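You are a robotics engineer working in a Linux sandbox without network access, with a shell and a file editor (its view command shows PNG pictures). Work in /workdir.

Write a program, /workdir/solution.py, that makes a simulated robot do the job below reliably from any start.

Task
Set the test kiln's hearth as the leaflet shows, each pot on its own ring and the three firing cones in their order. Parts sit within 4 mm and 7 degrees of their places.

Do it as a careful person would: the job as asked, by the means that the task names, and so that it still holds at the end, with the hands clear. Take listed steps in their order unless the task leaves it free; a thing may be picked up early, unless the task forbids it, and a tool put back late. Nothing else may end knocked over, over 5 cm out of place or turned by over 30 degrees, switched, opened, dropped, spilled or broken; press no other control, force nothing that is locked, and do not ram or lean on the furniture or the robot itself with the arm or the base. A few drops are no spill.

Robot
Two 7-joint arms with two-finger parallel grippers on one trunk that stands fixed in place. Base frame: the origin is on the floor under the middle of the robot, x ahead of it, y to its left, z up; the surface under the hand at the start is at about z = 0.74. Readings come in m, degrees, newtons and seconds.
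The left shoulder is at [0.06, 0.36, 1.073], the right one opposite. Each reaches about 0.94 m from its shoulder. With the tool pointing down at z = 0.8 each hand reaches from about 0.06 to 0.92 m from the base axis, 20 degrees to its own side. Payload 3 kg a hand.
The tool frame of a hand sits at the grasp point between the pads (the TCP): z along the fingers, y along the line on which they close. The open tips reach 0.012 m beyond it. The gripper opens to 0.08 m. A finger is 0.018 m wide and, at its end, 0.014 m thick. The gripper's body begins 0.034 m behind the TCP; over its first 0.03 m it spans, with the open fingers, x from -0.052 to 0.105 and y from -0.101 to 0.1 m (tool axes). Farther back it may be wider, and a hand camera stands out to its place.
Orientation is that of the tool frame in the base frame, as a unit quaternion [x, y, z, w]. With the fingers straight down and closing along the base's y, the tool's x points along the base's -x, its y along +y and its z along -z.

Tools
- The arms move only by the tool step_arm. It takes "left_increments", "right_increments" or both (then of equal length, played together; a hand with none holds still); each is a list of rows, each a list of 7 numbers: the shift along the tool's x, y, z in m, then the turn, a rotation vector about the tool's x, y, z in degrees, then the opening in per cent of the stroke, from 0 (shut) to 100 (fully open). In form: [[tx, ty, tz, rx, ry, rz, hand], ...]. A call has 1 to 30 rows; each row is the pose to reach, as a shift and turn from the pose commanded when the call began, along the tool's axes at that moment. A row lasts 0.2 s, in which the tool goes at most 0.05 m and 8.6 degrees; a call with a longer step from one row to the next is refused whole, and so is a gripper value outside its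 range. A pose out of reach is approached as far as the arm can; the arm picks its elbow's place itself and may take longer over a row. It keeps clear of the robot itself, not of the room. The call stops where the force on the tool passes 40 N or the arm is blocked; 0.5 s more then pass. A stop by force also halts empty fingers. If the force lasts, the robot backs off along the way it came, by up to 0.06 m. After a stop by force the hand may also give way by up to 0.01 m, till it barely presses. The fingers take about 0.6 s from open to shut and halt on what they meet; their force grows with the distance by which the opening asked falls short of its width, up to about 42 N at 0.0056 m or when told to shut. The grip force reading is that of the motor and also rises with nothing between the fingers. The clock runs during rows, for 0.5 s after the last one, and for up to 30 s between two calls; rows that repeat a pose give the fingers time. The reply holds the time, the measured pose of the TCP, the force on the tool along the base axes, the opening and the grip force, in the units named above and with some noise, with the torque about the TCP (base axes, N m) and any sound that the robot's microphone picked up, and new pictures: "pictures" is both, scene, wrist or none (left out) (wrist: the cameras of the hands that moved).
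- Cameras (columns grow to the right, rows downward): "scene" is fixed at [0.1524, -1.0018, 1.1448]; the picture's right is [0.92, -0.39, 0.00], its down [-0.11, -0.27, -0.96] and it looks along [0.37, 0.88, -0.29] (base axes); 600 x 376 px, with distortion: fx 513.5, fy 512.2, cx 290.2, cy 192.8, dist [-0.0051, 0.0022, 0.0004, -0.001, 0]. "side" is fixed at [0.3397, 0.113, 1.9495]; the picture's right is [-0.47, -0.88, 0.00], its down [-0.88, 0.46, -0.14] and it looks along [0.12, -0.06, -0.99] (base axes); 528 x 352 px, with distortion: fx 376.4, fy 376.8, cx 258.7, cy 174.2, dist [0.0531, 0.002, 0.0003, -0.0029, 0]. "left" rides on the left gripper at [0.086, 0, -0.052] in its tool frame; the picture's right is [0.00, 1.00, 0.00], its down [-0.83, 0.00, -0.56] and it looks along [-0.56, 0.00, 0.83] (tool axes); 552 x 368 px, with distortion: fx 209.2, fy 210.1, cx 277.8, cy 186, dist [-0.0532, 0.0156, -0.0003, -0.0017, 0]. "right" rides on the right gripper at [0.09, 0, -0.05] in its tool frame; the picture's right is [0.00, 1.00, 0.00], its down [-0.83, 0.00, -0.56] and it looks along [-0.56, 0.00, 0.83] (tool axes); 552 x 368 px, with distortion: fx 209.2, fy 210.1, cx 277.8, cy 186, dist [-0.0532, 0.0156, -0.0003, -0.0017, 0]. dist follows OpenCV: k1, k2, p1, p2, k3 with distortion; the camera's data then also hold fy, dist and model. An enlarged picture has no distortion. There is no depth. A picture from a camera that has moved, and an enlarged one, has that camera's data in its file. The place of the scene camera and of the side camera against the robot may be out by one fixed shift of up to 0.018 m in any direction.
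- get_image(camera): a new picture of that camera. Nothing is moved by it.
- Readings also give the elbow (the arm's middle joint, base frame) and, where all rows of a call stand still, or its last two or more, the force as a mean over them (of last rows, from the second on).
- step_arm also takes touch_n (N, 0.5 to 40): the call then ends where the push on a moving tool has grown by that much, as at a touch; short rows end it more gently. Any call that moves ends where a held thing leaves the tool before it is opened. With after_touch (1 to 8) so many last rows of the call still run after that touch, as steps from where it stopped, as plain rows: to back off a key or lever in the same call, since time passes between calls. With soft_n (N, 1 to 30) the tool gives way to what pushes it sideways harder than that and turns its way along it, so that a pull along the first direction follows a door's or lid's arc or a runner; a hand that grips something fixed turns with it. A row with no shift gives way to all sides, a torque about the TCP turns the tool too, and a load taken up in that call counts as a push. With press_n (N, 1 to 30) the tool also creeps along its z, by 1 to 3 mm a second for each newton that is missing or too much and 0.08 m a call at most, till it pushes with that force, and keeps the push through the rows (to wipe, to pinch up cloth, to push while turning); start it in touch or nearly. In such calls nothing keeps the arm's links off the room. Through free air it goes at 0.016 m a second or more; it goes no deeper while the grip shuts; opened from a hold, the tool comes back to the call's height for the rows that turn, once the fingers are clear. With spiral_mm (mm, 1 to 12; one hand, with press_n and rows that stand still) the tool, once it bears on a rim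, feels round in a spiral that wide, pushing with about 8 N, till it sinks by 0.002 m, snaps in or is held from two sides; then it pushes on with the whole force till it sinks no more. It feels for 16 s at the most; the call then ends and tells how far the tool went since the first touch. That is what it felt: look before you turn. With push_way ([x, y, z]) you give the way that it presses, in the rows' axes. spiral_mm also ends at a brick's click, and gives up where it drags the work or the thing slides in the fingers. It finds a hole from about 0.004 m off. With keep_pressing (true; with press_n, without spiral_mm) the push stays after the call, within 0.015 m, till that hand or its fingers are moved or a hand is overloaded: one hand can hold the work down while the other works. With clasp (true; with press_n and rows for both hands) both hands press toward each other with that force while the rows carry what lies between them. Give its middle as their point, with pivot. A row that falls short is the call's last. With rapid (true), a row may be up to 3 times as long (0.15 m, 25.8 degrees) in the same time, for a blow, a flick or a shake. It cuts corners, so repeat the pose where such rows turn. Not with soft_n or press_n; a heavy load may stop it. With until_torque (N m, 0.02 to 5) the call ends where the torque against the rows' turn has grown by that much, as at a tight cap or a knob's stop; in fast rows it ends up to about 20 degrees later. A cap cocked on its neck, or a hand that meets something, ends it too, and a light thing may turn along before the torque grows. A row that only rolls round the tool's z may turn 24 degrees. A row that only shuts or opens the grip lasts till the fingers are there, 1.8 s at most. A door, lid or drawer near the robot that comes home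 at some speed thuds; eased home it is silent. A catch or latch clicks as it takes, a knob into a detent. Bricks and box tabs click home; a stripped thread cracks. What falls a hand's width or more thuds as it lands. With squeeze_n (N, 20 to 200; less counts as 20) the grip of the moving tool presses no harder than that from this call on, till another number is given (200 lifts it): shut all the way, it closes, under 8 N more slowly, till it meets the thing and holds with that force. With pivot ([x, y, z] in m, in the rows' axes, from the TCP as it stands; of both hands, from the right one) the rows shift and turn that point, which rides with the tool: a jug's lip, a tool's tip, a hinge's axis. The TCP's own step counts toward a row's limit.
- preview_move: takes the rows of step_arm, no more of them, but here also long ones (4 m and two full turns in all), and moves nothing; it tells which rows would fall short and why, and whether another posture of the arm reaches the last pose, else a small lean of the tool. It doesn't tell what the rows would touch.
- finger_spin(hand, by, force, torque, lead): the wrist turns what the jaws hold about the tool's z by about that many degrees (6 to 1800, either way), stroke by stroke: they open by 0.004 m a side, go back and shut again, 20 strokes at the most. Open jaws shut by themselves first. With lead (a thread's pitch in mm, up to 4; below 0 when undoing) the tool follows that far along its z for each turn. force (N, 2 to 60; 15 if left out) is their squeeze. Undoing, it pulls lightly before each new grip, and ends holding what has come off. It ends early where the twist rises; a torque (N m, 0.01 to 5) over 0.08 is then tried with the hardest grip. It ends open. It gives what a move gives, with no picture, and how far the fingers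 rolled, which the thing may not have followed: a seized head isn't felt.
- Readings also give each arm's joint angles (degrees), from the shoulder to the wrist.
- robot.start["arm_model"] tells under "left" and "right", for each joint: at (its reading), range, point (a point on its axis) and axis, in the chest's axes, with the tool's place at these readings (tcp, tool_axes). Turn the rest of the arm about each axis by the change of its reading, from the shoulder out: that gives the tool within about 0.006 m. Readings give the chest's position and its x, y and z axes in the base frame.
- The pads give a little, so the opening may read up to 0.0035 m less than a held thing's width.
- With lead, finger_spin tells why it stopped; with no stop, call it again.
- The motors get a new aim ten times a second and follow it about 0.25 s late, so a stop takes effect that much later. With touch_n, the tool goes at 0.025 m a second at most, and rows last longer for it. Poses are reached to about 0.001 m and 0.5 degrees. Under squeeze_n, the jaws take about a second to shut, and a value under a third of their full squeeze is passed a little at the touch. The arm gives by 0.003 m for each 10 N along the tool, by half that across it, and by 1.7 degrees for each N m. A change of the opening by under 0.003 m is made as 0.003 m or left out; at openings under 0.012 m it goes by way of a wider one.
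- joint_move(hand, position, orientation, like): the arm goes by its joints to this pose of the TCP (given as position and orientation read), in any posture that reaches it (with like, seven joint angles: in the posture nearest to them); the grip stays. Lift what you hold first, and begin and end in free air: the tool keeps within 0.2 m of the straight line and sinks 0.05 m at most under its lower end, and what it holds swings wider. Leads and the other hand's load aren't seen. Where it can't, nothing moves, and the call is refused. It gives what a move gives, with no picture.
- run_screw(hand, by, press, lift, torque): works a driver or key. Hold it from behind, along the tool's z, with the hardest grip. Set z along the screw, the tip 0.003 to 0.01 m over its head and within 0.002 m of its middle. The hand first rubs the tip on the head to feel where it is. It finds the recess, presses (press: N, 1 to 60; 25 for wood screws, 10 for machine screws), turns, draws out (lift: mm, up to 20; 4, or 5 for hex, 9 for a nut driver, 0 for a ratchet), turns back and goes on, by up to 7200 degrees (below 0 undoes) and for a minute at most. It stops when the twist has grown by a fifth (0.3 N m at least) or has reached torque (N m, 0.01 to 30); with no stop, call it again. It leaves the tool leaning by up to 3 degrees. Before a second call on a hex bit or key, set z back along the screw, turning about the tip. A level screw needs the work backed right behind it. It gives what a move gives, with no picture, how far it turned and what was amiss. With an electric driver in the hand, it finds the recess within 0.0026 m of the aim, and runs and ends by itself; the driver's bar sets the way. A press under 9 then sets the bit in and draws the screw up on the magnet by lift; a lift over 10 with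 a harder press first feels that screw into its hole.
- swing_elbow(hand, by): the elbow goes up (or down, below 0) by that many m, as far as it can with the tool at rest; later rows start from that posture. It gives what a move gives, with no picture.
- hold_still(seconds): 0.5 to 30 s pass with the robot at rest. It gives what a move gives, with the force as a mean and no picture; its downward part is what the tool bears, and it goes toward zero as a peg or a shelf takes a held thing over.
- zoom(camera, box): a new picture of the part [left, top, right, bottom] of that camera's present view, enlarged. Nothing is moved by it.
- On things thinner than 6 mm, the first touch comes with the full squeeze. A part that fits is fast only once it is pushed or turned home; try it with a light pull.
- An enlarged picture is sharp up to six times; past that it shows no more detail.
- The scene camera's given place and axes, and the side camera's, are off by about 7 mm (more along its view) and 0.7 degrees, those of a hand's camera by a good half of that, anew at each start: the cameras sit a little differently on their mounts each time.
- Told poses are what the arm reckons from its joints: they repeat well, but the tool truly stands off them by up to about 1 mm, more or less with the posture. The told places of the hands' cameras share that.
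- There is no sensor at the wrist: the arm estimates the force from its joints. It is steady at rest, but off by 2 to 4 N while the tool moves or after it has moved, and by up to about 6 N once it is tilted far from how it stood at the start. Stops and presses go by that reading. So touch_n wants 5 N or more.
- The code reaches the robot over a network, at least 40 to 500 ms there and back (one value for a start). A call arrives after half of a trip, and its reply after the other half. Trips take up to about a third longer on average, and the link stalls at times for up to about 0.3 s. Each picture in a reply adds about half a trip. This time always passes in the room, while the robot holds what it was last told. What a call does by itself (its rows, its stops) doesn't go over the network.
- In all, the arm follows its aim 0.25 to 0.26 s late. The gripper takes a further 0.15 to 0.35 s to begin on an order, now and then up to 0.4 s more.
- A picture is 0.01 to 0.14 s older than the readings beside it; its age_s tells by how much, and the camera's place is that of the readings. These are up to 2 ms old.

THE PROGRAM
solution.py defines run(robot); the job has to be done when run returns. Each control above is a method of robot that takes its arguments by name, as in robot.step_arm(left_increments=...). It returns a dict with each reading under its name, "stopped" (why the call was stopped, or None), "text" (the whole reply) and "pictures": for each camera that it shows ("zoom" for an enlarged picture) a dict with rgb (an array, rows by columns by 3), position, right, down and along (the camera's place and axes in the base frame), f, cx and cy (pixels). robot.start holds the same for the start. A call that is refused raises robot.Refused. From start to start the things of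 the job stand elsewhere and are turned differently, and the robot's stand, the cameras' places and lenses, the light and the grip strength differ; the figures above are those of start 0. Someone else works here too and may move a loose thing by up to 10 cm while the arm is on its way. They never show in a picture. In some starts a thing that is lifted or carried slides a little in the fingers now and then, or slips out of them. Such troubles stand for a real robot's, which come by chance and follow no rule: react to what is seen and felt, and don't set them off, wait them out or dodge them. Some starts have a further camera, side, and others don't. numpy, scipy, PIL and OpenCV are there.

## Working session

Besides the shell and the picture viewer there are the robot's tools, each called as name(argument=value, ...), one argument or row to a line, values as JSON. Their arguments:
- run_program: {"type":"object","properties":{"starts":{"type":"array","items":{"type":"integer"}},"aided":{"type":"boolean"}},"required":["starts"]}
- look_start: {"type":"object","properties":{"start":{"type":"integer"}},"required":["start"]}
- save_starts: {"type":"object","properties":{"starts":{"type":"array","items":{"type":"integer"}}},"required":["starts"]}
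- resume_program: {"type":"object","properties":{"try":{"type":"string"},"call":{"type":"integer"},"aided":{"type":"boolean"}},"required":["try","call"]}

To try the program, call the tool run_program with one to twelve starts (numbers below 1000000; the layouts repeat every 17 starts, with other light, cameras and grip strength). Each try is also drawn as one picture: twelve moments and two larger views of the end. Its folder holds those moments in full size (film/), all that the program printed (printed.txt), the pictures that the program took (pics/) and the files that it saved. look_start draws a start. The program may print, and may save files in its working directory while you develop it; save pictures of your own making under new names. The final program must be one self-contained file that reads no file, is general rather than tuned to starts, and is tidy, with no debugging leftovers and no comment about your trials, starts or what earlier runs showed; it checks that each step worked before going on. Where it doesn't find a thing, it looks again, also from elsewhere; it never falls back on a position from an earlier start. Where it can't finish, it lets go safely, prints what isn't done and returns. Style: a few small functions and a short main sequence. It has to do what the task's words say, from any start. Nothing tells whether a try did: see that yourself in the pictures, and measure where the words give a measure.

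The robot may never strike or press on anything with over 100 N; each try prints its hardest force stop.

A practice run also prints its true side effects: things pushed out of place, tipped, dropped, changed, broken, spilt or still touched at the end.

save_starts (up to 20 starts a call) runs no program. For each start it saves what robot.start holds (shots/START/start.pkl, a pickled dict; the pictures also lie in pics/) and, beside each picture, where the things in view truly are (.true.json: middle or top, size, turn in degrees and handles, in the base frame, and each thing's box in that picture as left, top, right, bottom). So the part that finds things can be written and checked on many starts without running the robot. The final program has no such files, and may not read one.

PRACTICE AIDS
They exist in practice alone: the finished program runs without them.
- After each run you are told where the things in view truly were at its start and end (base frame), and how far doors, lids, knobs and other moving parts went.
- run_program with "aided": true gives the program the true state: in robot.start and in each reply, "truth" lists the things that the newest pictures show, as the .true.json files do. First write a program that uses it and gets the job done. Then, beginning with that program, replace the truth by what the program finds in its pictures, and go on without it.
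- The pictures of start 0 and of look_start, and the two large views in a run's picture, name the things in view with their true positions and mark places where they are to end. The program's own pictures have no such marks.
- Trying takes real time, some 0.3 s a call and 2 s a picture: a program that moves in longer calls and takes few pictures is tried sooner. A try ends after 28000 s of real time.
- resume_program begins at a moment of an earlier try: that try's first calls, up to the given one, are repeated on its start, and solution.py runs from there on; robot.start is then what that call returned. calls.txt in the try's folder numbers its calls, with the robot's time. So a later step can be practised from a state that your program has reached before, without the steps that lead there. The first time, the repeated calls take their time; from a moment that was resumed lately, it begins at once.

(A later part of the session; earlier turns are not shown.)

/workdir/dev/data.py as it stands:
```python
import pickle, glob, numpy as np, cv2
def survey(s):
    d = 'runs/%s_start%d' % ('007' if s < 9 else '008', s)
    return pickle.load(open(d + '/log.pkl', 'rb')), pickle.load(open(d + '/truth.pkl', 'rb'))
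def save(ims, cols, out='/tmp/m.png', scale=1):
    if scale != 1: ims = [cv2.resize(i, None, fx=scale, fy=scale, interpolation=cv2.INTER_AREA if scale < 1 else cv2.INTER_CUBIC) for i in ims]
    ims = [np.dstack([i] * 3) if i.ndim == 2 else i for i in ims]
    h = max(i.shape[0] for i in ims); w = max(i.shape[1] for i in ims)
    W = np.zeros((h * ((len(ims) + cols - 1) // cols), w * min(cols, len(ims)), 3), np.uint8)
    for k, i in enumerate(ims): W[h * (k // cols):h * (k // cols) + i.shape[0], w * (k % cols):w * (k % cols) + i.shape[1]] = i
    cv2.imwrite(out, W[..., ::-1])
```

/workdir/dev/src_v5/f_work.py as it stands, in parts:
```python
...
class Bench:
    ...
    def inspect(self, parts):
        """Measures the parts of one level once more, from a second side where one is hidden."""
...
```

View /workdir/runs/035_start301/film.png

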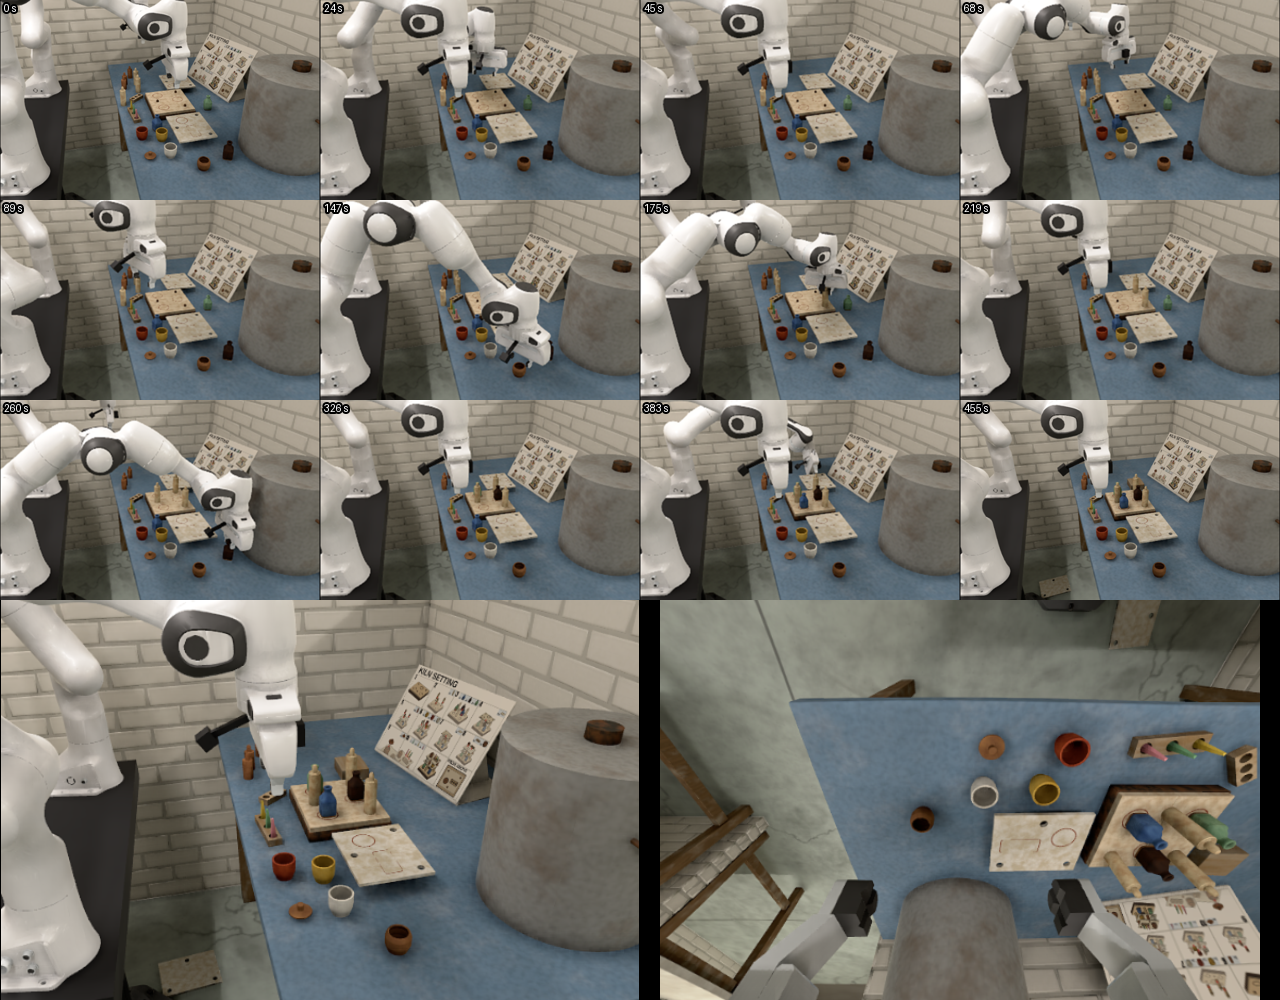

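```bash
cd /workdir; ls runs/035_start301; for d in runs/033_* runs/035_*; do for c in $(grep take_shelf $d/trace.txt | cut -d' ' -f1); do echo "$d $(grep "^$c take_shelf" $d/trace.txt | cut -d' ' -f3,5,11-)"; awk -v c=$c '$1>c && $1<=c+13' $d/joints.txt | python3 -c "
import sys,re
L=[l for l in sys.stdin]
rows=[(l.split()[0], re.findall(r'\[([^\]]*)\]',l), float(l.split()[-1])) for l in L]
k=next(i for i,r in enumerate(rows) if r[2]<0.01)
print('    ', ' | '.join('%s z%s F[%s] o%.4f'%(r[0], r[1][0].split(',')[2], r[1][3], r[2]) for r in rows[k-1:k+3]))
"; done; done 2>&1 | cut -c1-220 | head -90
```

```text
calls.txt
film
film.png
joints.txt
log.pkl
pics
printed.txt
solution.py
trace.txt
runs/033_start108 left 8.1 0.31 -0.95 -0.  ]
     276 z 0.8294 F[-0.3, -0.9, -2.4] o0.0168 | 277 z 0.8268 F[-1.1, -0.8, -0.5] o0.0081 | 278 z 0.8267 F[-0.9, -0.9, 0.2] o0.0081 | 279 z 0.8607 F[-0.6, -1.4, -6.0] o0.0081
runs/033_start108 right 3.3 0.17  0.98 -0.  ]
     434 z 0.8306 F[-1.4, 0.3, -4.3] o0.0159 | 435 z 0.8265 F[-2.2, 3.6, -1.0] o0.0081 | 436 z 0.8265 F[-2.2, 3.7, -1.0] o0.0081 | 437 z 0.8613 F[-2.2, 1.5, -7.6] o0.0081
runs/033_start113 left 1.9 0. -1. -0.]
     216 z 0.8304 F[1.5, 0.8, -2.0] o0.0165 | 217 z 0.8276 F[1.2, 0.8, 0.3] o0.0079 | 218 z 0.8275 F[0.9, 0.7, 0.5] o0.0079 | 219 z 0.8626 F[0.5, 4.0, -3.3] o0.0079
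runs/033_start113 right 0.7 0.  1. -0.]
     371 z 0.8301 F[1.3, -0.3, -3.5] o0.0165 | 372 z 0.8266 F[0.7, -1.0, -2.2] o0.0079 | 373 z 0.8264 F[1.2, -1.3, -1.3] o0.0079 | 374 z 0.8608 F[0.6, -1.3, -6.5] o0.0079
runs/033_start200 left 2.9 0. -1. -0.]
     214 z 0.8306 F[-0.8, 0.2, -1.6] o0.0167 | 215 z 0.8274 F[0.1, -0.5, 1.3] o0.0080 | 216 z 0.8274 F[0.2, -0.5, 1.4] o0.0080 | 217 z 0.8614 F[0.6, -1.2, -4.3] o0.0080
runs/033_start200 right 0.7 0.  1. -0.]
     453 z 0.8317 F[0.9, 3.8, -1.0] o0.0156 | 454 z 0.8273 F[0.8, 4.1, 0.2] o0.0080 | 455 z 0.8274 F[0.6, 4.5, 0.2] o0.0080 | 456 z 0.8623 F[0.6, 2.8, -6.1] o0.0080
runs/033_start204 left 1.4 0. -1. -0.]
     200 z 0.8302 F[-1.2, 1.9, -1.0] o0.0165 | 201 z 0.8265 F[-2.3, 1.4, 2.7] o0.0081 | 202 z 0.8264 F[-2.0, 1.1, 3.0] o0.0081 | 203 z 0.8613 F[-1.7, 2.3, -4.1] o0.0081
runs/033_start204 right 0.4 0.  1. -0.]
     358 z 0.8307 F[-2.8, -0.5, -2.7] o0.0165 | 359 z 0.8268 F[-0.2, -1.4, 0.5] o0.0081 | 360 z 0.8268 F[-0.1, -1.1, 0.5] o0.0081 | 361 z 0.8616 F[-1.3, -1.3, -6.6] o0.0081
runs/033_start205 left 1.5 0. -1. -0.]
     218 z 0.8306 F[1.6, 2.9, -4.1] o0.0164 | 219 z 0.8267 F[2.3, 1.8, 0.2] o0.0080 | 220 z 0.8267 F[1.9, 1.6, 0.2] o0.0080 | 221 z 0.8614 F[-0.4, 1.2, -6.1] o0.0080
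runs/033_start209 left 1.8 0. -1. -0.]
     200 z 0.8309 F[-1.0, 5.2, -1.6] o0.0165 | 201 z 0.8273 F[0.7, 6.1, 2.3] o0.0090 | 202 z 0.8272 F[0.7, 5.6, 2.3] o0.0090 | 203 z 0.8622 F[0.0, 5.7, -4.3] o0.0081
runs/033_start209 right 0.6 0.  1. -0.]
     355 z 0.8298 F[2.4, 0.5, 0.2] o0.0162 | 356 z 0.8267 F[2.3, -0.2, 3.4] o0.0081 | 357 z 0.8266 F[2.3, -0.1, 3.5] o0.0081 | 358 z 0.8606 F[1.2, 1.3, -4.5] o0.0081
runs/033_start210 left 8.2 0.31 -0.95 -0.  ]
     361 z 0.8311 F[-1.6, -0.6, 0.6] o0.0167 | 362 z 0.8271 F[-1.6, -3.7, 3.0] o0.0080 | 363 z 0.8271 F[-1.5, -4.4, 3.2] o0.0080 | 364 z 0.8621 F[-1.0, -1.6, -2.3] o0.0080
runs/033_start210 right 2.8 0.31  0.95 -0.  ]
     519 z 0.8301 F[-2.5, -3.3, -3.8] o0.0165 | 520 z 0.8266 F[-2.8, -2.4, -2.6] o0.0080 | 521 z 0.8265 F[-2.9, -2.2, -2.5] o0.0080 | 522 z 0.861 F[-2.1, -1.3, -7.6] o0.0080
runs/033_start211 left 2.9 0.17 -0.98 -0.  ]
     237 z 0.8299 F[-2.3, 2.9, -1.5] o0.0163 | 238 z 0.8269 F[-2.5, 2.6, 0.3] o0.0080 | 239 z 0.8269 F[-2.6, 2.4, 0.3] o0.0080 | 240 z 0.8615 F[-2.5, 2.0, -5.4] o0.0080
runs/033_start211 right 1.9 0.17  0.98 -0.  ]
     411 z 0.8302 F[3.0, -3.3, -3.9] o0.0157 | 412 z 0.8269 F[3.1, -2.6, -1.0] o0.0080 | 413 z 0.8268 F[3.1, -2.5, -0.8] o0.0080 | 414 z 0.8611 F[2.9, -2.7, -5.3] o0.0080
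runs/033_start212 left 10.1 0.44 -0.9  -0.  ]
     177 z 0.8297 F[-2.1, 2.4, -3.6] o0.0168 | 178 z 0.8265 F[-2.0, 2.3, -0.6] o0.0080 | 179 z 0.8261 F[-2.2, 2.0, -0.1] o0.0080 | 180 z 0.8603 F[-2.7, 1.1, -5.2] o0.0080
runs/033_start212 right 2.7 0.31  0.95 -0.  ]
     336 z 0.8294 F[-4.1, 1.3, 0.3] o0.0158 | 337 z 0.8265 F[-4.6, -0.9, -0.8] o0.0080 | 338 z 0.8265 F[-4.7, -1.0, -0.8] o0.0080 | 339 z 0.8605 F[-4.4, 0.8, -4.4] o0.0080
runs/033_start213 left 1.6 0. -1. -0.]
     199 z 0.8314 F[1.1, -0.6, -2.5] o0.0160 | 200 z 0.8276 F[0.1, -0.9, 2.5] o0.0082 | 201 z 0.8276 F[0.1, -0.9, 2.5] o0.0082 | 202 z 0.8622 F[0.1, -1.0, -4.7] o0.0082
runs/033_start213 right 0.6 0.  1. -0.]
     355 z 0.8295 F[0.1, 1.5, -1.8] o0.0167 | 356 z 0.8269 F[1.1, 1.0, 1.4] o0.0082 | 357 z 0.8268 F[1.2, 1.2, 1.5] o0.0082 | 358 z 0.861 F[0.0, -0.6, -4.2] o0.0082
runs/033_start214 left 2.5 0. -1. -0.]
     199 z 0.8303 F[0.8, -0.7, -2.5] o0.0167 | 200 z 0.8277 F[1.1, 2.6, 1.6] o0.0080 | 201 z 0.8276 F[1.0, 2.8, 1.7] o0.0080 | 202 z 0.8617 F[0.1, -1.2, -6.1] o0.0080
runs/033_start214 right 0.5 0.  1. -0.]
     372 z 0.8304 F[0.4, 0.1, -0.3] o0.0167 | 373 z 0.8268 F[1.2, 1.9, 2.8] o0.0080 | 374 z 0.8267 F[1.2, 1.9, 2.7] o0.0080 | 375 z 0.862 F[0.6, 0.1, -3.9] o0.0080
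runs/033_start215 left 1.9 0. -1. -0.]
     216 z 0.8302 F[-1.2, -1.0, -3.7] o0.0161 | 217 z 0.827 F[0.2, 0.1, -2.6] o0.0079 | 218 z 0.8269 F[0.2, 0.2, -2.2] o0.0079 | 219 z 0.8612 F[-1.4, -0.5, -5.8] o0.0079
runs/033_start215 right 0.7 0.  1. -0.]
     371 z 0.8294 F[0.6, -3.1, 0.4] o0.0158 | 372 z 0.8259 F[1.2, -3.0, 4.6] o0.0079 | 373 z 0.8259 F[1.7, -3.3, 4.7] o0.0079 | 374 z 0.8598 F[-0.6, -3.3, -2.6] o0.0079
runs/035_start210 left 7.8 0.31 -0.95 -0.  ]
     248 z 0.8303 F[-2.3, -1.2, 1.8] o0.0165 | 249 z 0.8273 F[-0.8, -2.0, 3.4] o0.0080 | 250 z 0.827 F[-0.9, -2.0, 3.7] o0.0080 | 251 z 0.8613 F[-1.8, -2.5, -2.9] o0.0080
runs/035_start210 right 2.4 0.31  0.95 -0.  ]
     415 z 0.8295 F[-1.1, -3.4, -5.3] o0.0165 | 416 z 0.8261 F[-0.8, -1.5, -1.3] o0.0080 | 417 z 0.8259 F[-0.7, -1.5, -0.9] o0.0080 | 418 z 0.861 F[-0.9, -3.1, -7.7] o0.0080
runs/035_start213 left 1.2 0. -1. -0.]
     204 z 0.8308 F[0.9, 0.3, 0.3] o0.0160 | 205 z 0.8274 F[-1.9, 0.2, 3.1] o0.0082 | 206 z 0.8274 F[-1.7, -0.2, 2.7] o0.0082 | 207 z 0.8622 F[1.4, -1.6, -3.1] o0.0082
runs/035_start213 right 0.2 0.  1. -0.]
     367 z 0.83 F[0.9, -1.6, -2.3] o0.0163 | 368 z 0.8264 F[0.2, -1.2, 1.5] o0.0082 | 369 z 0.8265 F[0.2, -1.1, 1.9] o0.0082 | 370 z 0.8605 F[0.5, -2.1, -4.2] o0.0082
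runs/035_start300 left 1.6 0. -1. -0.]
     222 z 0.8297 F[0.4, -1.6, -1.0] o0.0167 | 223 z 0.826 F[0.5, -1.3, 3.3] o0.0080 | 224 z 0.8259 F[0.4, -1.4, 3.4] o0.0080 | 225 z 0.861 F[0.6, -2.1, -4.5] o0.0080
runs/035_start300 right 0.4 0.  1. -0.]
     385 z 0.8298 F[-0.6, -0.1, -1.3] o0.0167 | 386 z 0.8269 F[-0.4, -0.9, 2.8] o0.0080 | 387 z 0.8268 F[0.0, -1.2, 3.1] o0.0080 | 388 z 0.8607 F[-2.5, -0.3, -4.6] o0.0080
runs/035_start301 left 2.3 0. -1. -0.]
     202 z 0.8305 F[0.5, 0.5, -2.1] o0.0163 | 203 z 0.8276 F[0.4, 1.7, -0.9] o0.0079 | 204 z 0.8345 F[0.1, 0.1, -5.4] o0.0079 | 205 z 1.079 F[-0.4, 0.1, -5.1] o0.0079
runs/035_start302 left 2.5 0. -1. -0.]
     200 z 0.8314 F[-1.7, -0.2, -3.0] o0.0166 | 201 z 0.828 F[-1.6, -0.5, -0.3] o0.0080 | 202 z 0.828 F[-1.7, -0.7, -0.4] o0.0080 | 203 z 0.8616 F[-1.2, -0.6, -4.7] o0.0080
runs/035_start302 right 0.5 0.  1. -0.]
     360 z 0.8317 F[0.1, 0.6, -1.2] o0.0162 | 361 z 0.8279 F[0.6, 0.4, 0.4] o0.0080 | 362 z 0.8278 F[0.4, 0.7, 0.6] o0.0080 | 363 z 0.8622 F[-0.4, 1.6, -4.7] o0.0080
runs/035_start303 left 1.4 0. -1. -0.]
     201 z 0.831 F[-5.0, 0.2, -1.2] o0.0166 | 202 z 0.8274 F[-3.5, 0.3, 2.0] o0.0080 | 203 z 0.8274 F[-3.8, 0.4, 2.3] o0.0080 | 204 z 0.8621 F[-3.0, -0.1, -5.1] o0.0080
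runs/035_start303 right 0.5 0.  1. -0.]
     376 z 0.8305 F[-0.4, -0.2, -3.4] o0.0166 | 377 z 0.8273 F[0.5, 1.6, -0.9] o0.0080 | 378 z 0.8273 F[0.5, 1.8, -1.1] o0.0080 | 379 z 0.8621 F[2.5, 2.5, -5.8] o0.0080
runs/035_start304 left 1.3 0. -1. -0.]
     182 z 0.8308 F[-1.4, 0.4, -3.0] o0.0165 | 183 z 0.8272 F[1.0, 3.4, 0.3] o0.0081 | 184 z 0.8272 F[1.0, 3.4, 0.4] o0.0081 | 185 z 0.8621 F[-1.3, 2.1, -6.6] o0.0081
runs/035_start304 right 1.3 0.  1. -0.]
     364 z 0.8297 F[-1.4, 0.2, -0.1] o0.0165 | 365 z 0.8264 F[-0.2, 0.4, 0.6] o0.0081 | 366 z 0.8264 F[-0.2, 0.5, 0.6] o0.0081 | 367 z 0.8611 F[-0.6, 1.1, -5.0] o0.0081
runs/035_start305 left 1.2 0. -1. -0.]
     184 z 0.8313 F[0.0, 2.4, 1.3] o0.0165 | 185 z 0.8281 F[0.2, 3.9, 5.5] o0.0080 | 186 z 0.828 F[0.5, 4.4, 5.5] o0.0080 | 187 z 0.8617 F[-0.6, 0.7, -1.4] o0.0080
runs/035_start305 right 0.3 0.  1. -0.]
     363 z 0.8302 F[-0.1, 0.3, -1.5] o0.0168 | 364 z 0.8267 F[-0.2, 0.4, -0.3] o0.0080 | 365 z 0.8267 F[-0.2, 0.5, -0.3] o0.0080 | 366 z 0.8618 F[-0.1, 0.5, -3.2] o0.0080
runs/035_start306 left 1.7 0. -1. -0.]
     183 z 0.8299 F[-1.2, -1.7, -1.4] o0.0162 | 184 z 0.8269 F[-1.2, -1.9, 0.5] o0.0081 | 185 z 0.8269 F[-1.2, -2.1, 0.5] o0.0081 | 186 z 0.8615 F[-1.9, -0.4, -4.2] o0.0081
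runs/035_start306 right 1.1 0.17  0.98 -0.  ]
     347 z 0.8304 F[-0.1, 0.2, -2.0] o0.0159 | 348 z 0.8269 F[-0.2, 0.0, 1.0] o0.0081 | 349 z 0.8268 F[-0.1, 0.0, 1.2] o0.0081 | 350 z 0.8613 F[-1.1, 0.7, -5.4] o0.0081
runs/035_start307 left 1.2 0. -1. -0.]
     223 z 0.8304 F[-2.4, 0.1, -0.7] o0.0162 | 224 z 0.8267 F[-0.3, -0.1, 0.6] o0.0080 | 225 z 0.8268 F[-0.5, -0.2, 0.5] o0.0080 | 226 z 0.8613 F[-0.9, 0.4, -2.7] o0.0080
runs/035_start307 right 0.1 0.  1. -0.]
     387 z 0.8303 F[-3.7, -1.1, -8.1] o0.0162 | 388 z 0.827 F[-4.3, -1.2, -4.9] o0.0082 | 389 z 0.827 F[-4.2, -0.7, -4.7] o0.0082 | 390 z 0.8616 F[-1.8, -1.9, -11.5] o0.0080
runs/035_start308 left 1.2 0. -1. -0.]
     222 z 0.8303 F[-1.8, 1.8, -0.1] o0.0161 | 223 z 0.8266 F[-1.9, 0.2, 1.3] o0.0081 | 224 z 0.8267 F[-1.7, -0.5, 1.4] o0.0081 | 225 z 0.8613 F[-1.3, 0.9, -3.4] o0.0081
runs/035_start308 right 0.3 0.  1. -0.]
     383 z 0.8303 F[0.5, 0.9, -1.4] o0.0161 | 384 z 0.8267 F[-0.5, 1.9, 1.2] o0.0081 | 385 z 0.8266 F[-0.4, 2.0, 0.9] o0.0081 | 386 z 0.8618 F[0.5, 2.4, -3.8] o0.0081
runs/035_start309 left 6.0 0.44 -0.9  -0.  ]
     182 z 0.829 F[-0.6, 0.0, -3.6] o0.0166 | 183 z 0.8274 F[0.9, 1.8, 1.3] o0.0086 | 184 z 0.8272 F[0.8, 1.8, 1.4] o0.0086 | 185 z 0.861 F[0.5, -1.2, -5.7] o0.0080
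```

```bash
cd /workdir; cat dev/sum.py; python3 dev/sum.py 035 | grep -v "STOP row.*touch" | cut -c1-190 | head -120
```

```text
import sys,glob,re
# short digest of traces: only what is unusual
for d in sorted(glob.glob('/workdir/runs/%s_start*'%sys.argv[1]),key=lambda d:int(d.split('start')[1])):
    print('==',d.split('/')[-1],open(d+'/printed.txt').read().strip().replace('\n',' | ')[:600])
    cur=''
    for l in open(d+'/trace.txt'):
        l=l.strip(); w=l.split()
        if w[1] in('bring',): cur=l[:34]
        show=any(k in l for k in ('!!','OFF','SOUND','free_spot','clear_around','tug','look_for','RIG',' end ')) or ('STOP' in l)
        m=re.search(r'share ([\d.]+) moved \[(.*?)\] tilt ([\d.]+) dyaw ([-\d.]+)',l)
        if m:
            mv=max(abs(float(x)) for x in m.group(2).split(','))
            show=float(m.group(1))<0.78 or mv>3 or (float(m.group(3))>2.5 and 'shelf' not in l) or abs(float(m.group(4)))>4
            e=re.search(r"'err', \[(.*?)\]",l)
            if e and max(abs(float(x)) for x in e.group(1).split(','))>2.2: show=True
        m=re.search(r'cost ([\d.]+)',l)
        if m and float(m.group(1))>8: show=True
        if show: print('  ',re.sub(r'\s+',' ',l).replace('stopped in row','row').replace('the force on the tool changed by as much as was asked; the','touch')[:175])
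== 035_start210 the jar is not where it was
   48 tug cone holder [0.656 0.07 0.749]
   56 OFF right [-3.7, -0.5, -7.7] 0.6 at [0.622 0.058 0.8 ] stretch 0.614 [22.3, 48.9, 17.2, 89.9, -18.9, 44.0, -57.5]
   56 look_for cone holder
   67 -> look_for cone holder middle [0.62 0.057 0.749] tilt 0
   67 -> tug True
   70 free_spots cone holder
   70 -> free_spots [0.585 0.283 0.74 ] tilt 0
   71 take left cost 10.9 tips 9 pick [-12. 2. 79.] place 90.0
   89 free_spots lid
   89 -> free_spots [ 0.645 -0.417 0.74 ] tilt 0
   223 fit blue bottle held share 0.96 moved [0.5, -1.1, 0.5] tilt 3.2 dyaw 0.0 z 0.7951 ('err', [-0.8, 1.2, 0.0], 0, 0)
   334 take right cost 8.1 tips 28 pick [ 25. -25. -135.] place 180.0
   465 fit jar share 0.21 moved [2.9, -0.3, 0.0] tilt 0.0 dyaw 0.0 z 0.7400 ('err', [-55.0, 47.0, 0.0], 0, '')
   465 !! Lost the jar is not where it was
   465 look_for jar
   475 -> look_for jar middle [ 0.792 -0.55 0.759] tilt 0 err [0.5, -0.1, 0.0] tilt 0
   510 fit lid held share 0.77 moved [0.4, 0.7, -0.8] tilt 0.3 dyaw -0.0 z 0.9950 ('err', [-0.4, 0.8, -1.0], 0, '')
   590 end elbow y 0.4651 hearth [7.84927528e-01 5.82500686e-04 7.40012751e-01] cpu 71 real 885
== 035_start213 
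   47 free_spots lid
   47 -> free_spots [ 0.843 -0.18 0.74 ] tilt 0
   424 fit jar held share 0.74 moved [-0.8, -2.1, 1.1] tilt 0.4 dyaw 0.0 z 0.9590 ('err', [-1.5, -3.6, 1.0], 0, '')
   444 fit jar share 0.78 moved [3.3, -1.2, 0.0] tilt 0.0 dyaw 0.0 z 0.9440 ('err', [3.1, -2.8, 0.0], 0, '')
   445 fit lid held share 0.70 moved [4.1, 2.0, -4.0] tilt 3.9 dyaw 0.4 z 0.9916 ('err', [5.6, 0.1, -4.5], 2, '')
   525 fit jar share 0.94 moved [-3.2, 2.0, 0.0] tilt 0.0 dyaw 0.0 z 0.9440 ('err', [-0.1, -0.7, 0.0], 0, '')
   530 end elbow y 0.486 hearth [ 0.63478266 -0.00139673 0.74001013] cpu 56 real 812
== 035_start300 
   47 free_spots cone holder
   47 -> free_spots [0.637 0.153 0.74 ] tilt 0
   48 take right cost 15.7 tips 9 pick [ -8. -9. 141.] place -90.0
   66 free_spots lid
   66 -> free_spots [ 0.598 -0.467 0.74 ] tilt 0
   162 take right cost 8.5 tips 62 pick [-19. -26. -37.] place -30.0
   443 fit jar held share 0.77 moved [-2.3, -3.6, 1.8] tilt 2.7 dyaw 0.1 z 0.9598 ('err', [-2.4, -4.2, 1.8], 0, '')
   448 fit jar share 1.00 moved [2.0, 4.5, 0.0] tilt 0.0 dyaw 0.0 z 0.9440 ('err', [-0.6, -0.2, 0.0], 0, '')
   564 end elbow y 0.496 hearth [ 0.73439351 -0.04964513 0.74000254] cpu 60 real 915
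== 035_start301 the left arm was stopped in row 2 (left hand): the force on the tool passed its limit at 40 N (the readings are from after the stop); the commanded pose is now the measured o
   48 free_spots jar
   48 -> free_spots [ 0.654 -0.5 0.74 ] tilt 0
   78 fit tall prop held share 0.99 moved [0.3, 0.1, 0.7] tilt 1.0 dyaw 0.0 z 0.8061 ('err', [0.5, -2.5, 0.5], 1, '')
   127 fit black bottle share 1.00 moved [-1.3, 0.5, 0.0] tilt 0.0 dyaw 1.6 z 0.7400 ('err', [-0.5, -2.8, -0.0], 0, 1)
   177 fit blue bottle held share 0.99 moved [0.8, -1.2, 1.1] tilt 2.6 dyaw -0.8 z 0.7953 ('err', [-1.7, -0.8, 1.3], 0, 0)
   203 STOP row 2 (left hand): the force on the tool passed its limit at 40 N (the readings [0.7987, 0.2925, 0.8276] [0.4, 1.7, -0.9] 0.0079
   203 !! Blocked the left arm was row 2 (left hand): the force on the tool passed its limit at 40 N (the readings are from after the stop); the commanded pose is now the measure
   207 SOUND {'heard': 'thud, thud'}
   209 fit three-ring shelf share 0.18 moved [6.8, -2.2, 0.0] tilt 0.0 dyaw -0.8 z 0.7750 ('err', [356.3, -202.1, -213.0], 89, -14)
   209 look_for three-ring shelf
   239 !! Trouble the three-ring shelf was not found again
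   239 !! Trouble the three-ring shelf was not found again
   239 end elbow y 0.4651 hearth [ 0.68547459 -0.00113272 0.73999781] cpu 48 real 476
== 035_start302 
   47 free_spots jar
   47 -> free_spots [ 0.714 -0.62 0.74 ] tilt 0
   209 fit three-ring shelf held share 0.99 moved [-0.1, -3.7, 0.0] tilt 4.0 dyaw 0.1 z 0.9124 ('err', [1.2, -0.8, -0.7], 4, 0)
   468 take right cost 8.1 tips 27 pick [-25. -26. 137.] place -90.0
   484 fit yellow cone held share 0.00 moved [0.0, 0.0, 0.0] tilt 0.2 dyaw 0.0 z 0.9763
   488 fit yellow cone held share 0.00 moved [0.0, 0.0, 0.0] tilt 0.3 dyaw 0.0 z 0.9759
   492 fit yellow cone held share 0.00 moved [0.0, 0.0, 0.0] tilt 0.2 dyaw 0.0 z 0.9759
   498 fit yellow cone held share 0.00 moved [0.0, 0.0, 0.0] tilt 0.5 dyaw 0.0 z 0.9759
   502 fit yellow cone held share 0.00 moved [0.0, 0.0, 0.0] tilt 0.3 dyaw 0.0 z 0.9758
   540 end elbow y 0.4751 hearth [ 0.6861452 -0.10092278 0.74001693] cpu 55 real 804
== 035_start303 the red cup is not where it was
   47 free_spots lid
   47 -> free_spots [ 0.813 -0.55 0.74 ] tilt 0
   288 fit red cup share 0.13 moved [0.4, -2.0, 0.0] tilt 0.0 dyaw 0.0 z 0.7400 ('err', [-76.9, 61.1, 0.0], 0, '')
   288 !! Lost the red cup is not where it was
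   288 look_for red cup
   298 -> look_for red cup middle [ 0.578 -0.298 0.763] tilt 0 err [0.0, -0.2, 0.0] tilt 0
   535 end elbow y 0.491 hearth [ 0.68532244 -0.05000619 0.74001638] cpu 62 real 815
== 035_start304 the yellow cup is not where it was
   313 fit yellow cup share 0.69 moved [3.2, -2.4, 0.0] tilt 0.0 dyaw 0.0 z 0.7400 ('err', [82.8, 41.6, 0.0], 0, '')
   313 !! Lost the yellow cup is not where it was
   313 look_for yellow cup
   324 -> look_for yellow cup middle [ 0.442 -0.201 0.763] tilt 0 err [0.2, 0.0, 0.0] tilt 0
   522 end elbow y 0.4811 hearth [6.35165236e-01 4.29324466e-04 7.40008305e-01] cpu 62 real 752
== 035_start305 the red cup is not where it was
   273 fit red cup share 0.13 moved [1.9, 2.4, 0.0] tilt 0.0 dyaw 0.0 z 0.7400 ('err', [48.7, 30.0, 0.0], 0, '')
   273 !! Lost the red cup is not where it was
   273 look_for red cup
   283 -> look_for red cup middle [ 0.44 -0.293 0.763] tilt 0 err [0.6, 0.2, 0.0] tilt 0
   524 end elbow y 0.4659 hearth [ 0.63530748 -0.04935368 0.74001203] cpu 60 real 751
== 035_start306 
   158 fit blue bottle held share 1.00 moved [0.1, -0.6, 1.0] tilt 2.7 dyaw 0.8 z 0.7952 ('err', [-0.1, 0.4, 1.2], 0, 1)
   475 fit yellow cone share 1.00 moved [0.1, -0.0, 0.0] tilt 0.0 dyaw 4.2 z 0.9490
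   507 end elbow y 0.436 hearth [ 5.85173487e-01 -1.00573993e-05 7.40014995e-01] cpu 53 real 777
== 035_start307 
   47 free_spots short prop
   47 -> free_spots [0.505 0.33 0.74 ] tilt 0
   65 free_spots jar
   65 -> free_spots [ 0.594 -0.49 0.74 ] tilt 0
   83 free_spots lid
   83 !! NoWay no way was found to take the lid to its place
   212 free_spots lid
   212 !! NoWay no way was found to take the lid to its place
   376 free_spots lid
   376 !! NoWay no way was found to take the lid to its place
   548 fit lid share 0.75 moved [-0.0, 1.7, 0.0] tilt 0.0 dyaw 0.0 z 0.9750 ('err', [-0.4, 0.1, 0.0], 0, '')
   552 end elbow y 0.512 hearth [0.58454886 0.04949098 0.74001301] cpu 55 real 892
== 035_start308 
   47 free_spots short prop
   47 -> free_spots [0.555 0.39 0.74 ] tilt 0
   65 free_spots lid
   65 -> free_spots [ 0.623 -0.61 0.74 ] tilt 0
   68 take right cost 9.1 tips 14 pick [ -7. -4. -60.] place 0.0
   186 OFF right [-0.1, -2.5, -4.2] 0.4 at [ 0.837 -0.15 0.9 ] stretch 0.679 [4.8, 54.0, 12.8, 65.8, 1.7, 50.2, -48.6]
   537 fit lid share 0.98 moved [0.8, 2.1, 0.0] tilt 0.0 dyaw 0.0 z 0.9750 ('err', [1.0, 2.3, 0.0], 0, '')
   541 end elbow y 0.47 hearth [ 0.63524865 -0.04955225 0.74001397] cpu 59 real 766
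== 035_start309 
   185 OFF left [0.1, -1.2, -1.2] 1.6 at [0.851 0.399 0.862] stretch 0.688 [-35.1, 70.3, 36.2, 63.3, 43.7, 59.3, -35.9]
   191 fit three-ring shelf held share 0.98 moved [-0.2, 6.8, 1.2] tilt 3.9 dyaw -0.2 z 0.9137 ('err', [-0.2, -0.4, -0.3], 4, 0)
   329 fit short prop share 1.00 moved [1.6, 1.8, 0.0] tilt 0.0 dyaw 0.0 z 0.8760 ('err', [2.6, 1.3, -0.6], 0, '')
   403 fit jar held share 0.85 moved [-1.4, -1.2, 0.7] tilt 0.5 dyaw 0.1 z 0.9587 ('err', [-0.4, -2.5, 0.7], 0, '')
   506 end elbow y 0.5239 hearth [0.73553183 0.09918857 0.74000976] cpu 54 real 759
```

```bash
cd /workdir; cat dev/show.py; grep -n "jar\|lid" runs/035_start210/trace.txt | tail -16 | cut -c1-170;  python3 dev/show.py -c 3 035_start213 419 424 429 444 445 525; cp /tmp/m.png /tmp/m1.png; grep "fit jar" runs/035_start213/trace.txt runs/035_start300/trace.txt| cut -c1-170
```

```text
from load import *
a=sys.argv[1:]; kw={}
while a[0].startswith('-'):
    k=a.pop(0)
    if k=='-c': kw['cols']=int(a.pop(0))
    if k=='-s': kw['scale']=float(a.pop(0))
    if k=='-b': kw['which']='before'
    if k=='-n': kw['over']=False
showcalls(loadrun('runs/'+a[0]),set(map(int,a[1:])),**kw)
27:109   fit lid  share 1.00 moved [-0.7, -0.6, 0.0] tilt 0.0 dyaw 0.0 z 0.7400 ('err', [-0.3, -0.1, 0.0], 0, '')
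147:459 bring jar [ 0.719 -0.492  0.74 ] -> [-22.0, 50.0, 204.0]
149:465   fit jar  share 0.21 moved [2.9, -0.3, 0.0] tilt 0.0 dyaw 0.0 z 0.7400 ('err', [-55.0, 47.0, 0.0], 0, '')
150:465   !! Lost the jar is not where it was
151:465 look_for jar
152:475   -> look_for jar middle [ 0.792 -0.55   0.759] tilt 0 err [0.5, -0.1, 0.0] tilt 0
154:482   fit jar  share 1.00 moved [-0.4, 0.0, 0.0] tilt 0.0 dyaw 0.0 z 0.7400 ('err', [0.1, -0.1, 0.0], 0, '')
156:490   fit jar held share 0.86 moved [-1.0, -1.1, 1.1] tilt 0.1 dyaw 0.0 z 0.9599 ('err', [-1.0, -1.4, 0.9], 0, '')
158:495   fit jar  share 1.00 moved [0.8, 2.6, 0.0] tilt 0.0 dyaw 0.0 z 0.9440 ('err', [-0.3, 0.1, 0.0], 0, '')
159:495 bring lid [ 0.645 -0.418  0.74 ] -> [-22.0, 50.0, 235.0]
161:501   fit lid  share 0.98 moved [-0.5, 0.2, 0.0] tilt 0.0 dyaw 0.0 z 0.7400 ('err', [-0.7, 0.1, 0.0], 0, '')
163:509   fit jar  share 1.00 moved [0.1, -0.0, 0.0] tilt 0.0 dyaw 0.0 z 0.9440 ('err', [-0.2, 0.1, 0.0], 0, '')
164:510   fit lid held share 0.77 moved [0.4, 0.7, -0.8] tilt 0.3 dyaw -0.0 z 0.9950 ('err', [-0.4, 0.8, -1.0], 0, '')
166:515   fit lid  share 0.93 moved [-0.5, 0.0, 0.0] tilt 0.0 dyaw 0.0 z 0.9750 ('err', [-0.7, 0.1, 0.0], 0, '')
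196:585   fit jar  share 0.98 moved [-0.0, 0.3, 0.0] tilt 0.0 dyaw 0.0 z 0.9440 ('err', [-0.3, 0.4, 0.0], 0, '')
197:586   fit lid  share 0.90 moved [0.0, 0.2, 0.0] tilt 0.0 dyaw 0.0 z 0.9750 ('err', [-0.7, 0.4, 0.0], 0, '')
runs/035_start213/trace.txt:416   fit jar  share 1.00 moved [-0.8, 0.4, 0.0] tilt 0.0 dyaw 0.0 z 0.7400 ('err', [-1.5, -1.3, 0.0], 0, '')
runs/035_start213/trace.txt:424   fit jar held share 0.74 moved [-0.8, -2.1, 1.1] tilt 0.4 dyaw 0.0 z 0.9590 ('err', [-1.5, -3.6, 1.0], 0, '')
runs/035_start213/trace.txt:429   fit jar  share 0.98 moved [1.0, 1.8, 0.0] tilt 0.0 dyaw 0.0 z 0.9440 ('err', [-0.2, -1.6, 0.0], 0, '')
runs/035_start213/trace.txt:444   fit jar  share 0.78 moved [3.3, -1.2, 0.0] tilt 0.0 dyaw 0.0 z 0.9440 ('err', [3.1, -2.8, 0.0], 0, '')
runs/035_start213/trace.txt:525   fit jar  share 0.94 moved [-3.2, 2.0, 0.0] tilt 0.0 dyaw 0.0 z 0.9440 ('err', [-0.1, -0.7, 0.0], 0, '')
runs/035_start300/trace.txt:435   fit jar  share 1.00 moved [-0.5, -0.3, 0.0] tilt 0.0 dyaw 0.0 z 0.7400 ('err', [-0.9, -0.1, 0.0], 0, '')
runs/035_start300/trace.txt:443   fit jar held share 0.77 moved [-2.3, -3.6, 1.8] tilt 2.7 dyaw 0.1 z 0.9598 ('err', [-2.4, -4.2, 1.8], 0, '')
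runs/035_start300/trace.txt:448   fit jar  share 1.00 moved [2.0, 4.5, 0.0] tilt 0.0 dyaw 0.0 z 0.9440 ('err', [-0.6, -0.2, 0.0], 0, '')
runs/035_start300/trace.txt:454   fit jar  share 0.98 moved [0.1, 0.7, 0.0] tilt 0.0 dyaw 0.0 z 0.9440 ('err', [-0.5, 0.5, 0.0], 0, '')
runs/035_start300/trace.txt:462   fit jar held share 0.80 moved [0.5, 1.0, 0.7] tilt 0.4 dyaw -0.0 z 0.9584 ('err', [-0.3, 1.3, 0.4], 0, '')
runs/035_start300/trace.txt:467   fit jar  share 1.00 moved [0.6, 0.0, 0.0] tilt 0.0 dyaw 0.0 z 0.9440 ('err', [-1.0, 0.4, 0.0], 0, '')
runs/035_start300/trace.txt:481   fit jar  share 0.97 moved [0.2, -0.7, 0.0] tilt 0.0 dyaw 0.0 z 0.9440 ('err', [-0.8, -0.3, 0.0], 0, '')
runs/035_start300/trace.txt:559   fit jar  share 0.96 moved [-0.1, 0.5, 0.0] tilt 0.0 dyaw 0.0 z 0.9440 ('err', [-0.8, 0.2, 0.0], 0, '')
```

```bash
cd /workdir/dev; python3 - <<'E'
from load import *
import inspect
print(inspect.getsource(showcalls)); print(inspect.getsource(loadrun)); print(inspect.getsource(mkviews)); print(inspect.getsource(draw))
E
cd /workdir; python3 dev/show.py -c 2 035_start213 424 444 445; cp /tmp/m.png /tmp/m1.png;  python3 dev/show.py -c 2 035_start300 443 462; cp /tmp/m.png /tmp/m2.png; python3 -c "
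import cv2,numpy as np
a=cv2.imread('/tmp/m1.png');b=cv2.imread('/tmp/m2.png');print(a.shape,b.shape);cv2.imwrite('/tmp/m.png',np.vstack([a,b]))"
```

```text
def showcalls(D,calls,out='/tmp/m.png',cols=3,which='after',scale=1,over=True):
    ims=[]
    for l in D['log']:
        if l['call'] in calls:
            v=mkviews([l],D['mounts'])[0]
            im=np.ascontiguousarray(draw(v,[mk(f['name'],*f[which]) for f in l.get('fits',[])] if over else [],mask=over,scale=scale))
            cv2.putText(im,str(l['call']),(4,16),0,0.55,(255,255,0),1); ims.append(im)
    h=max(i.shape[0] for i in ims); w=max(i.shape[1] for i in ims)
    W=np.zeros((h*((len(ims)+cols-1)//cols),w*min(cols,len(ims)),3),np.uint8)
    for k,i in enumerate(ims): W[h*(k//cols):h*(k//cols)+i.shape[0],w*(k%cols):w*(k%cols)+i.shape[1]]=i
    cv2.imwrite(out,W[...,::-1])

def loadrun(d):
    D=pickle.load(open(d+'/log.pkl','rb'))
    for h in ('left','right'):
        for v in mkviews([l for l in D['log'] if l['hand']==h][:1],D['mounts']): v.like('bench')
    return D

def mkviews(L,M):
    if 'lens' not in M:
        M['lens']={h:Lens(M[h]) for h in ('left','right')}
    return [View(l['pic'],M['lens'][l['hand']],[l['pose'][0]+s@l['pose'][1].T for s in hand_outline(l['opening'])]) for l in L]

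def draw(view,things,mask=False,scale=1):
    im=view.picture['rgb'].copy()
    if mask: im=(im*(0.6+0.4*view.clear()[...,None])).astype(np.uint8)
    if scale!=1: im=cv2.resize(im,None,fx=scale,fy=scale,interpolation=cv2.INTER_CUBIC)
    for t in things:
        p,n,_=features(t,view)
        for u in (view.project(t.world(p))+0.5)*scale-0.5:
            if abs(u).max()<5000: cv2.circle(im,(int(u[0]*16),int(u[1]*16)),10,(0,255,255),-1,cv2.LINE_AA,4)
    return im[::-1,::-1]

(744, 1104, 3) (372, 1104, 3)
```

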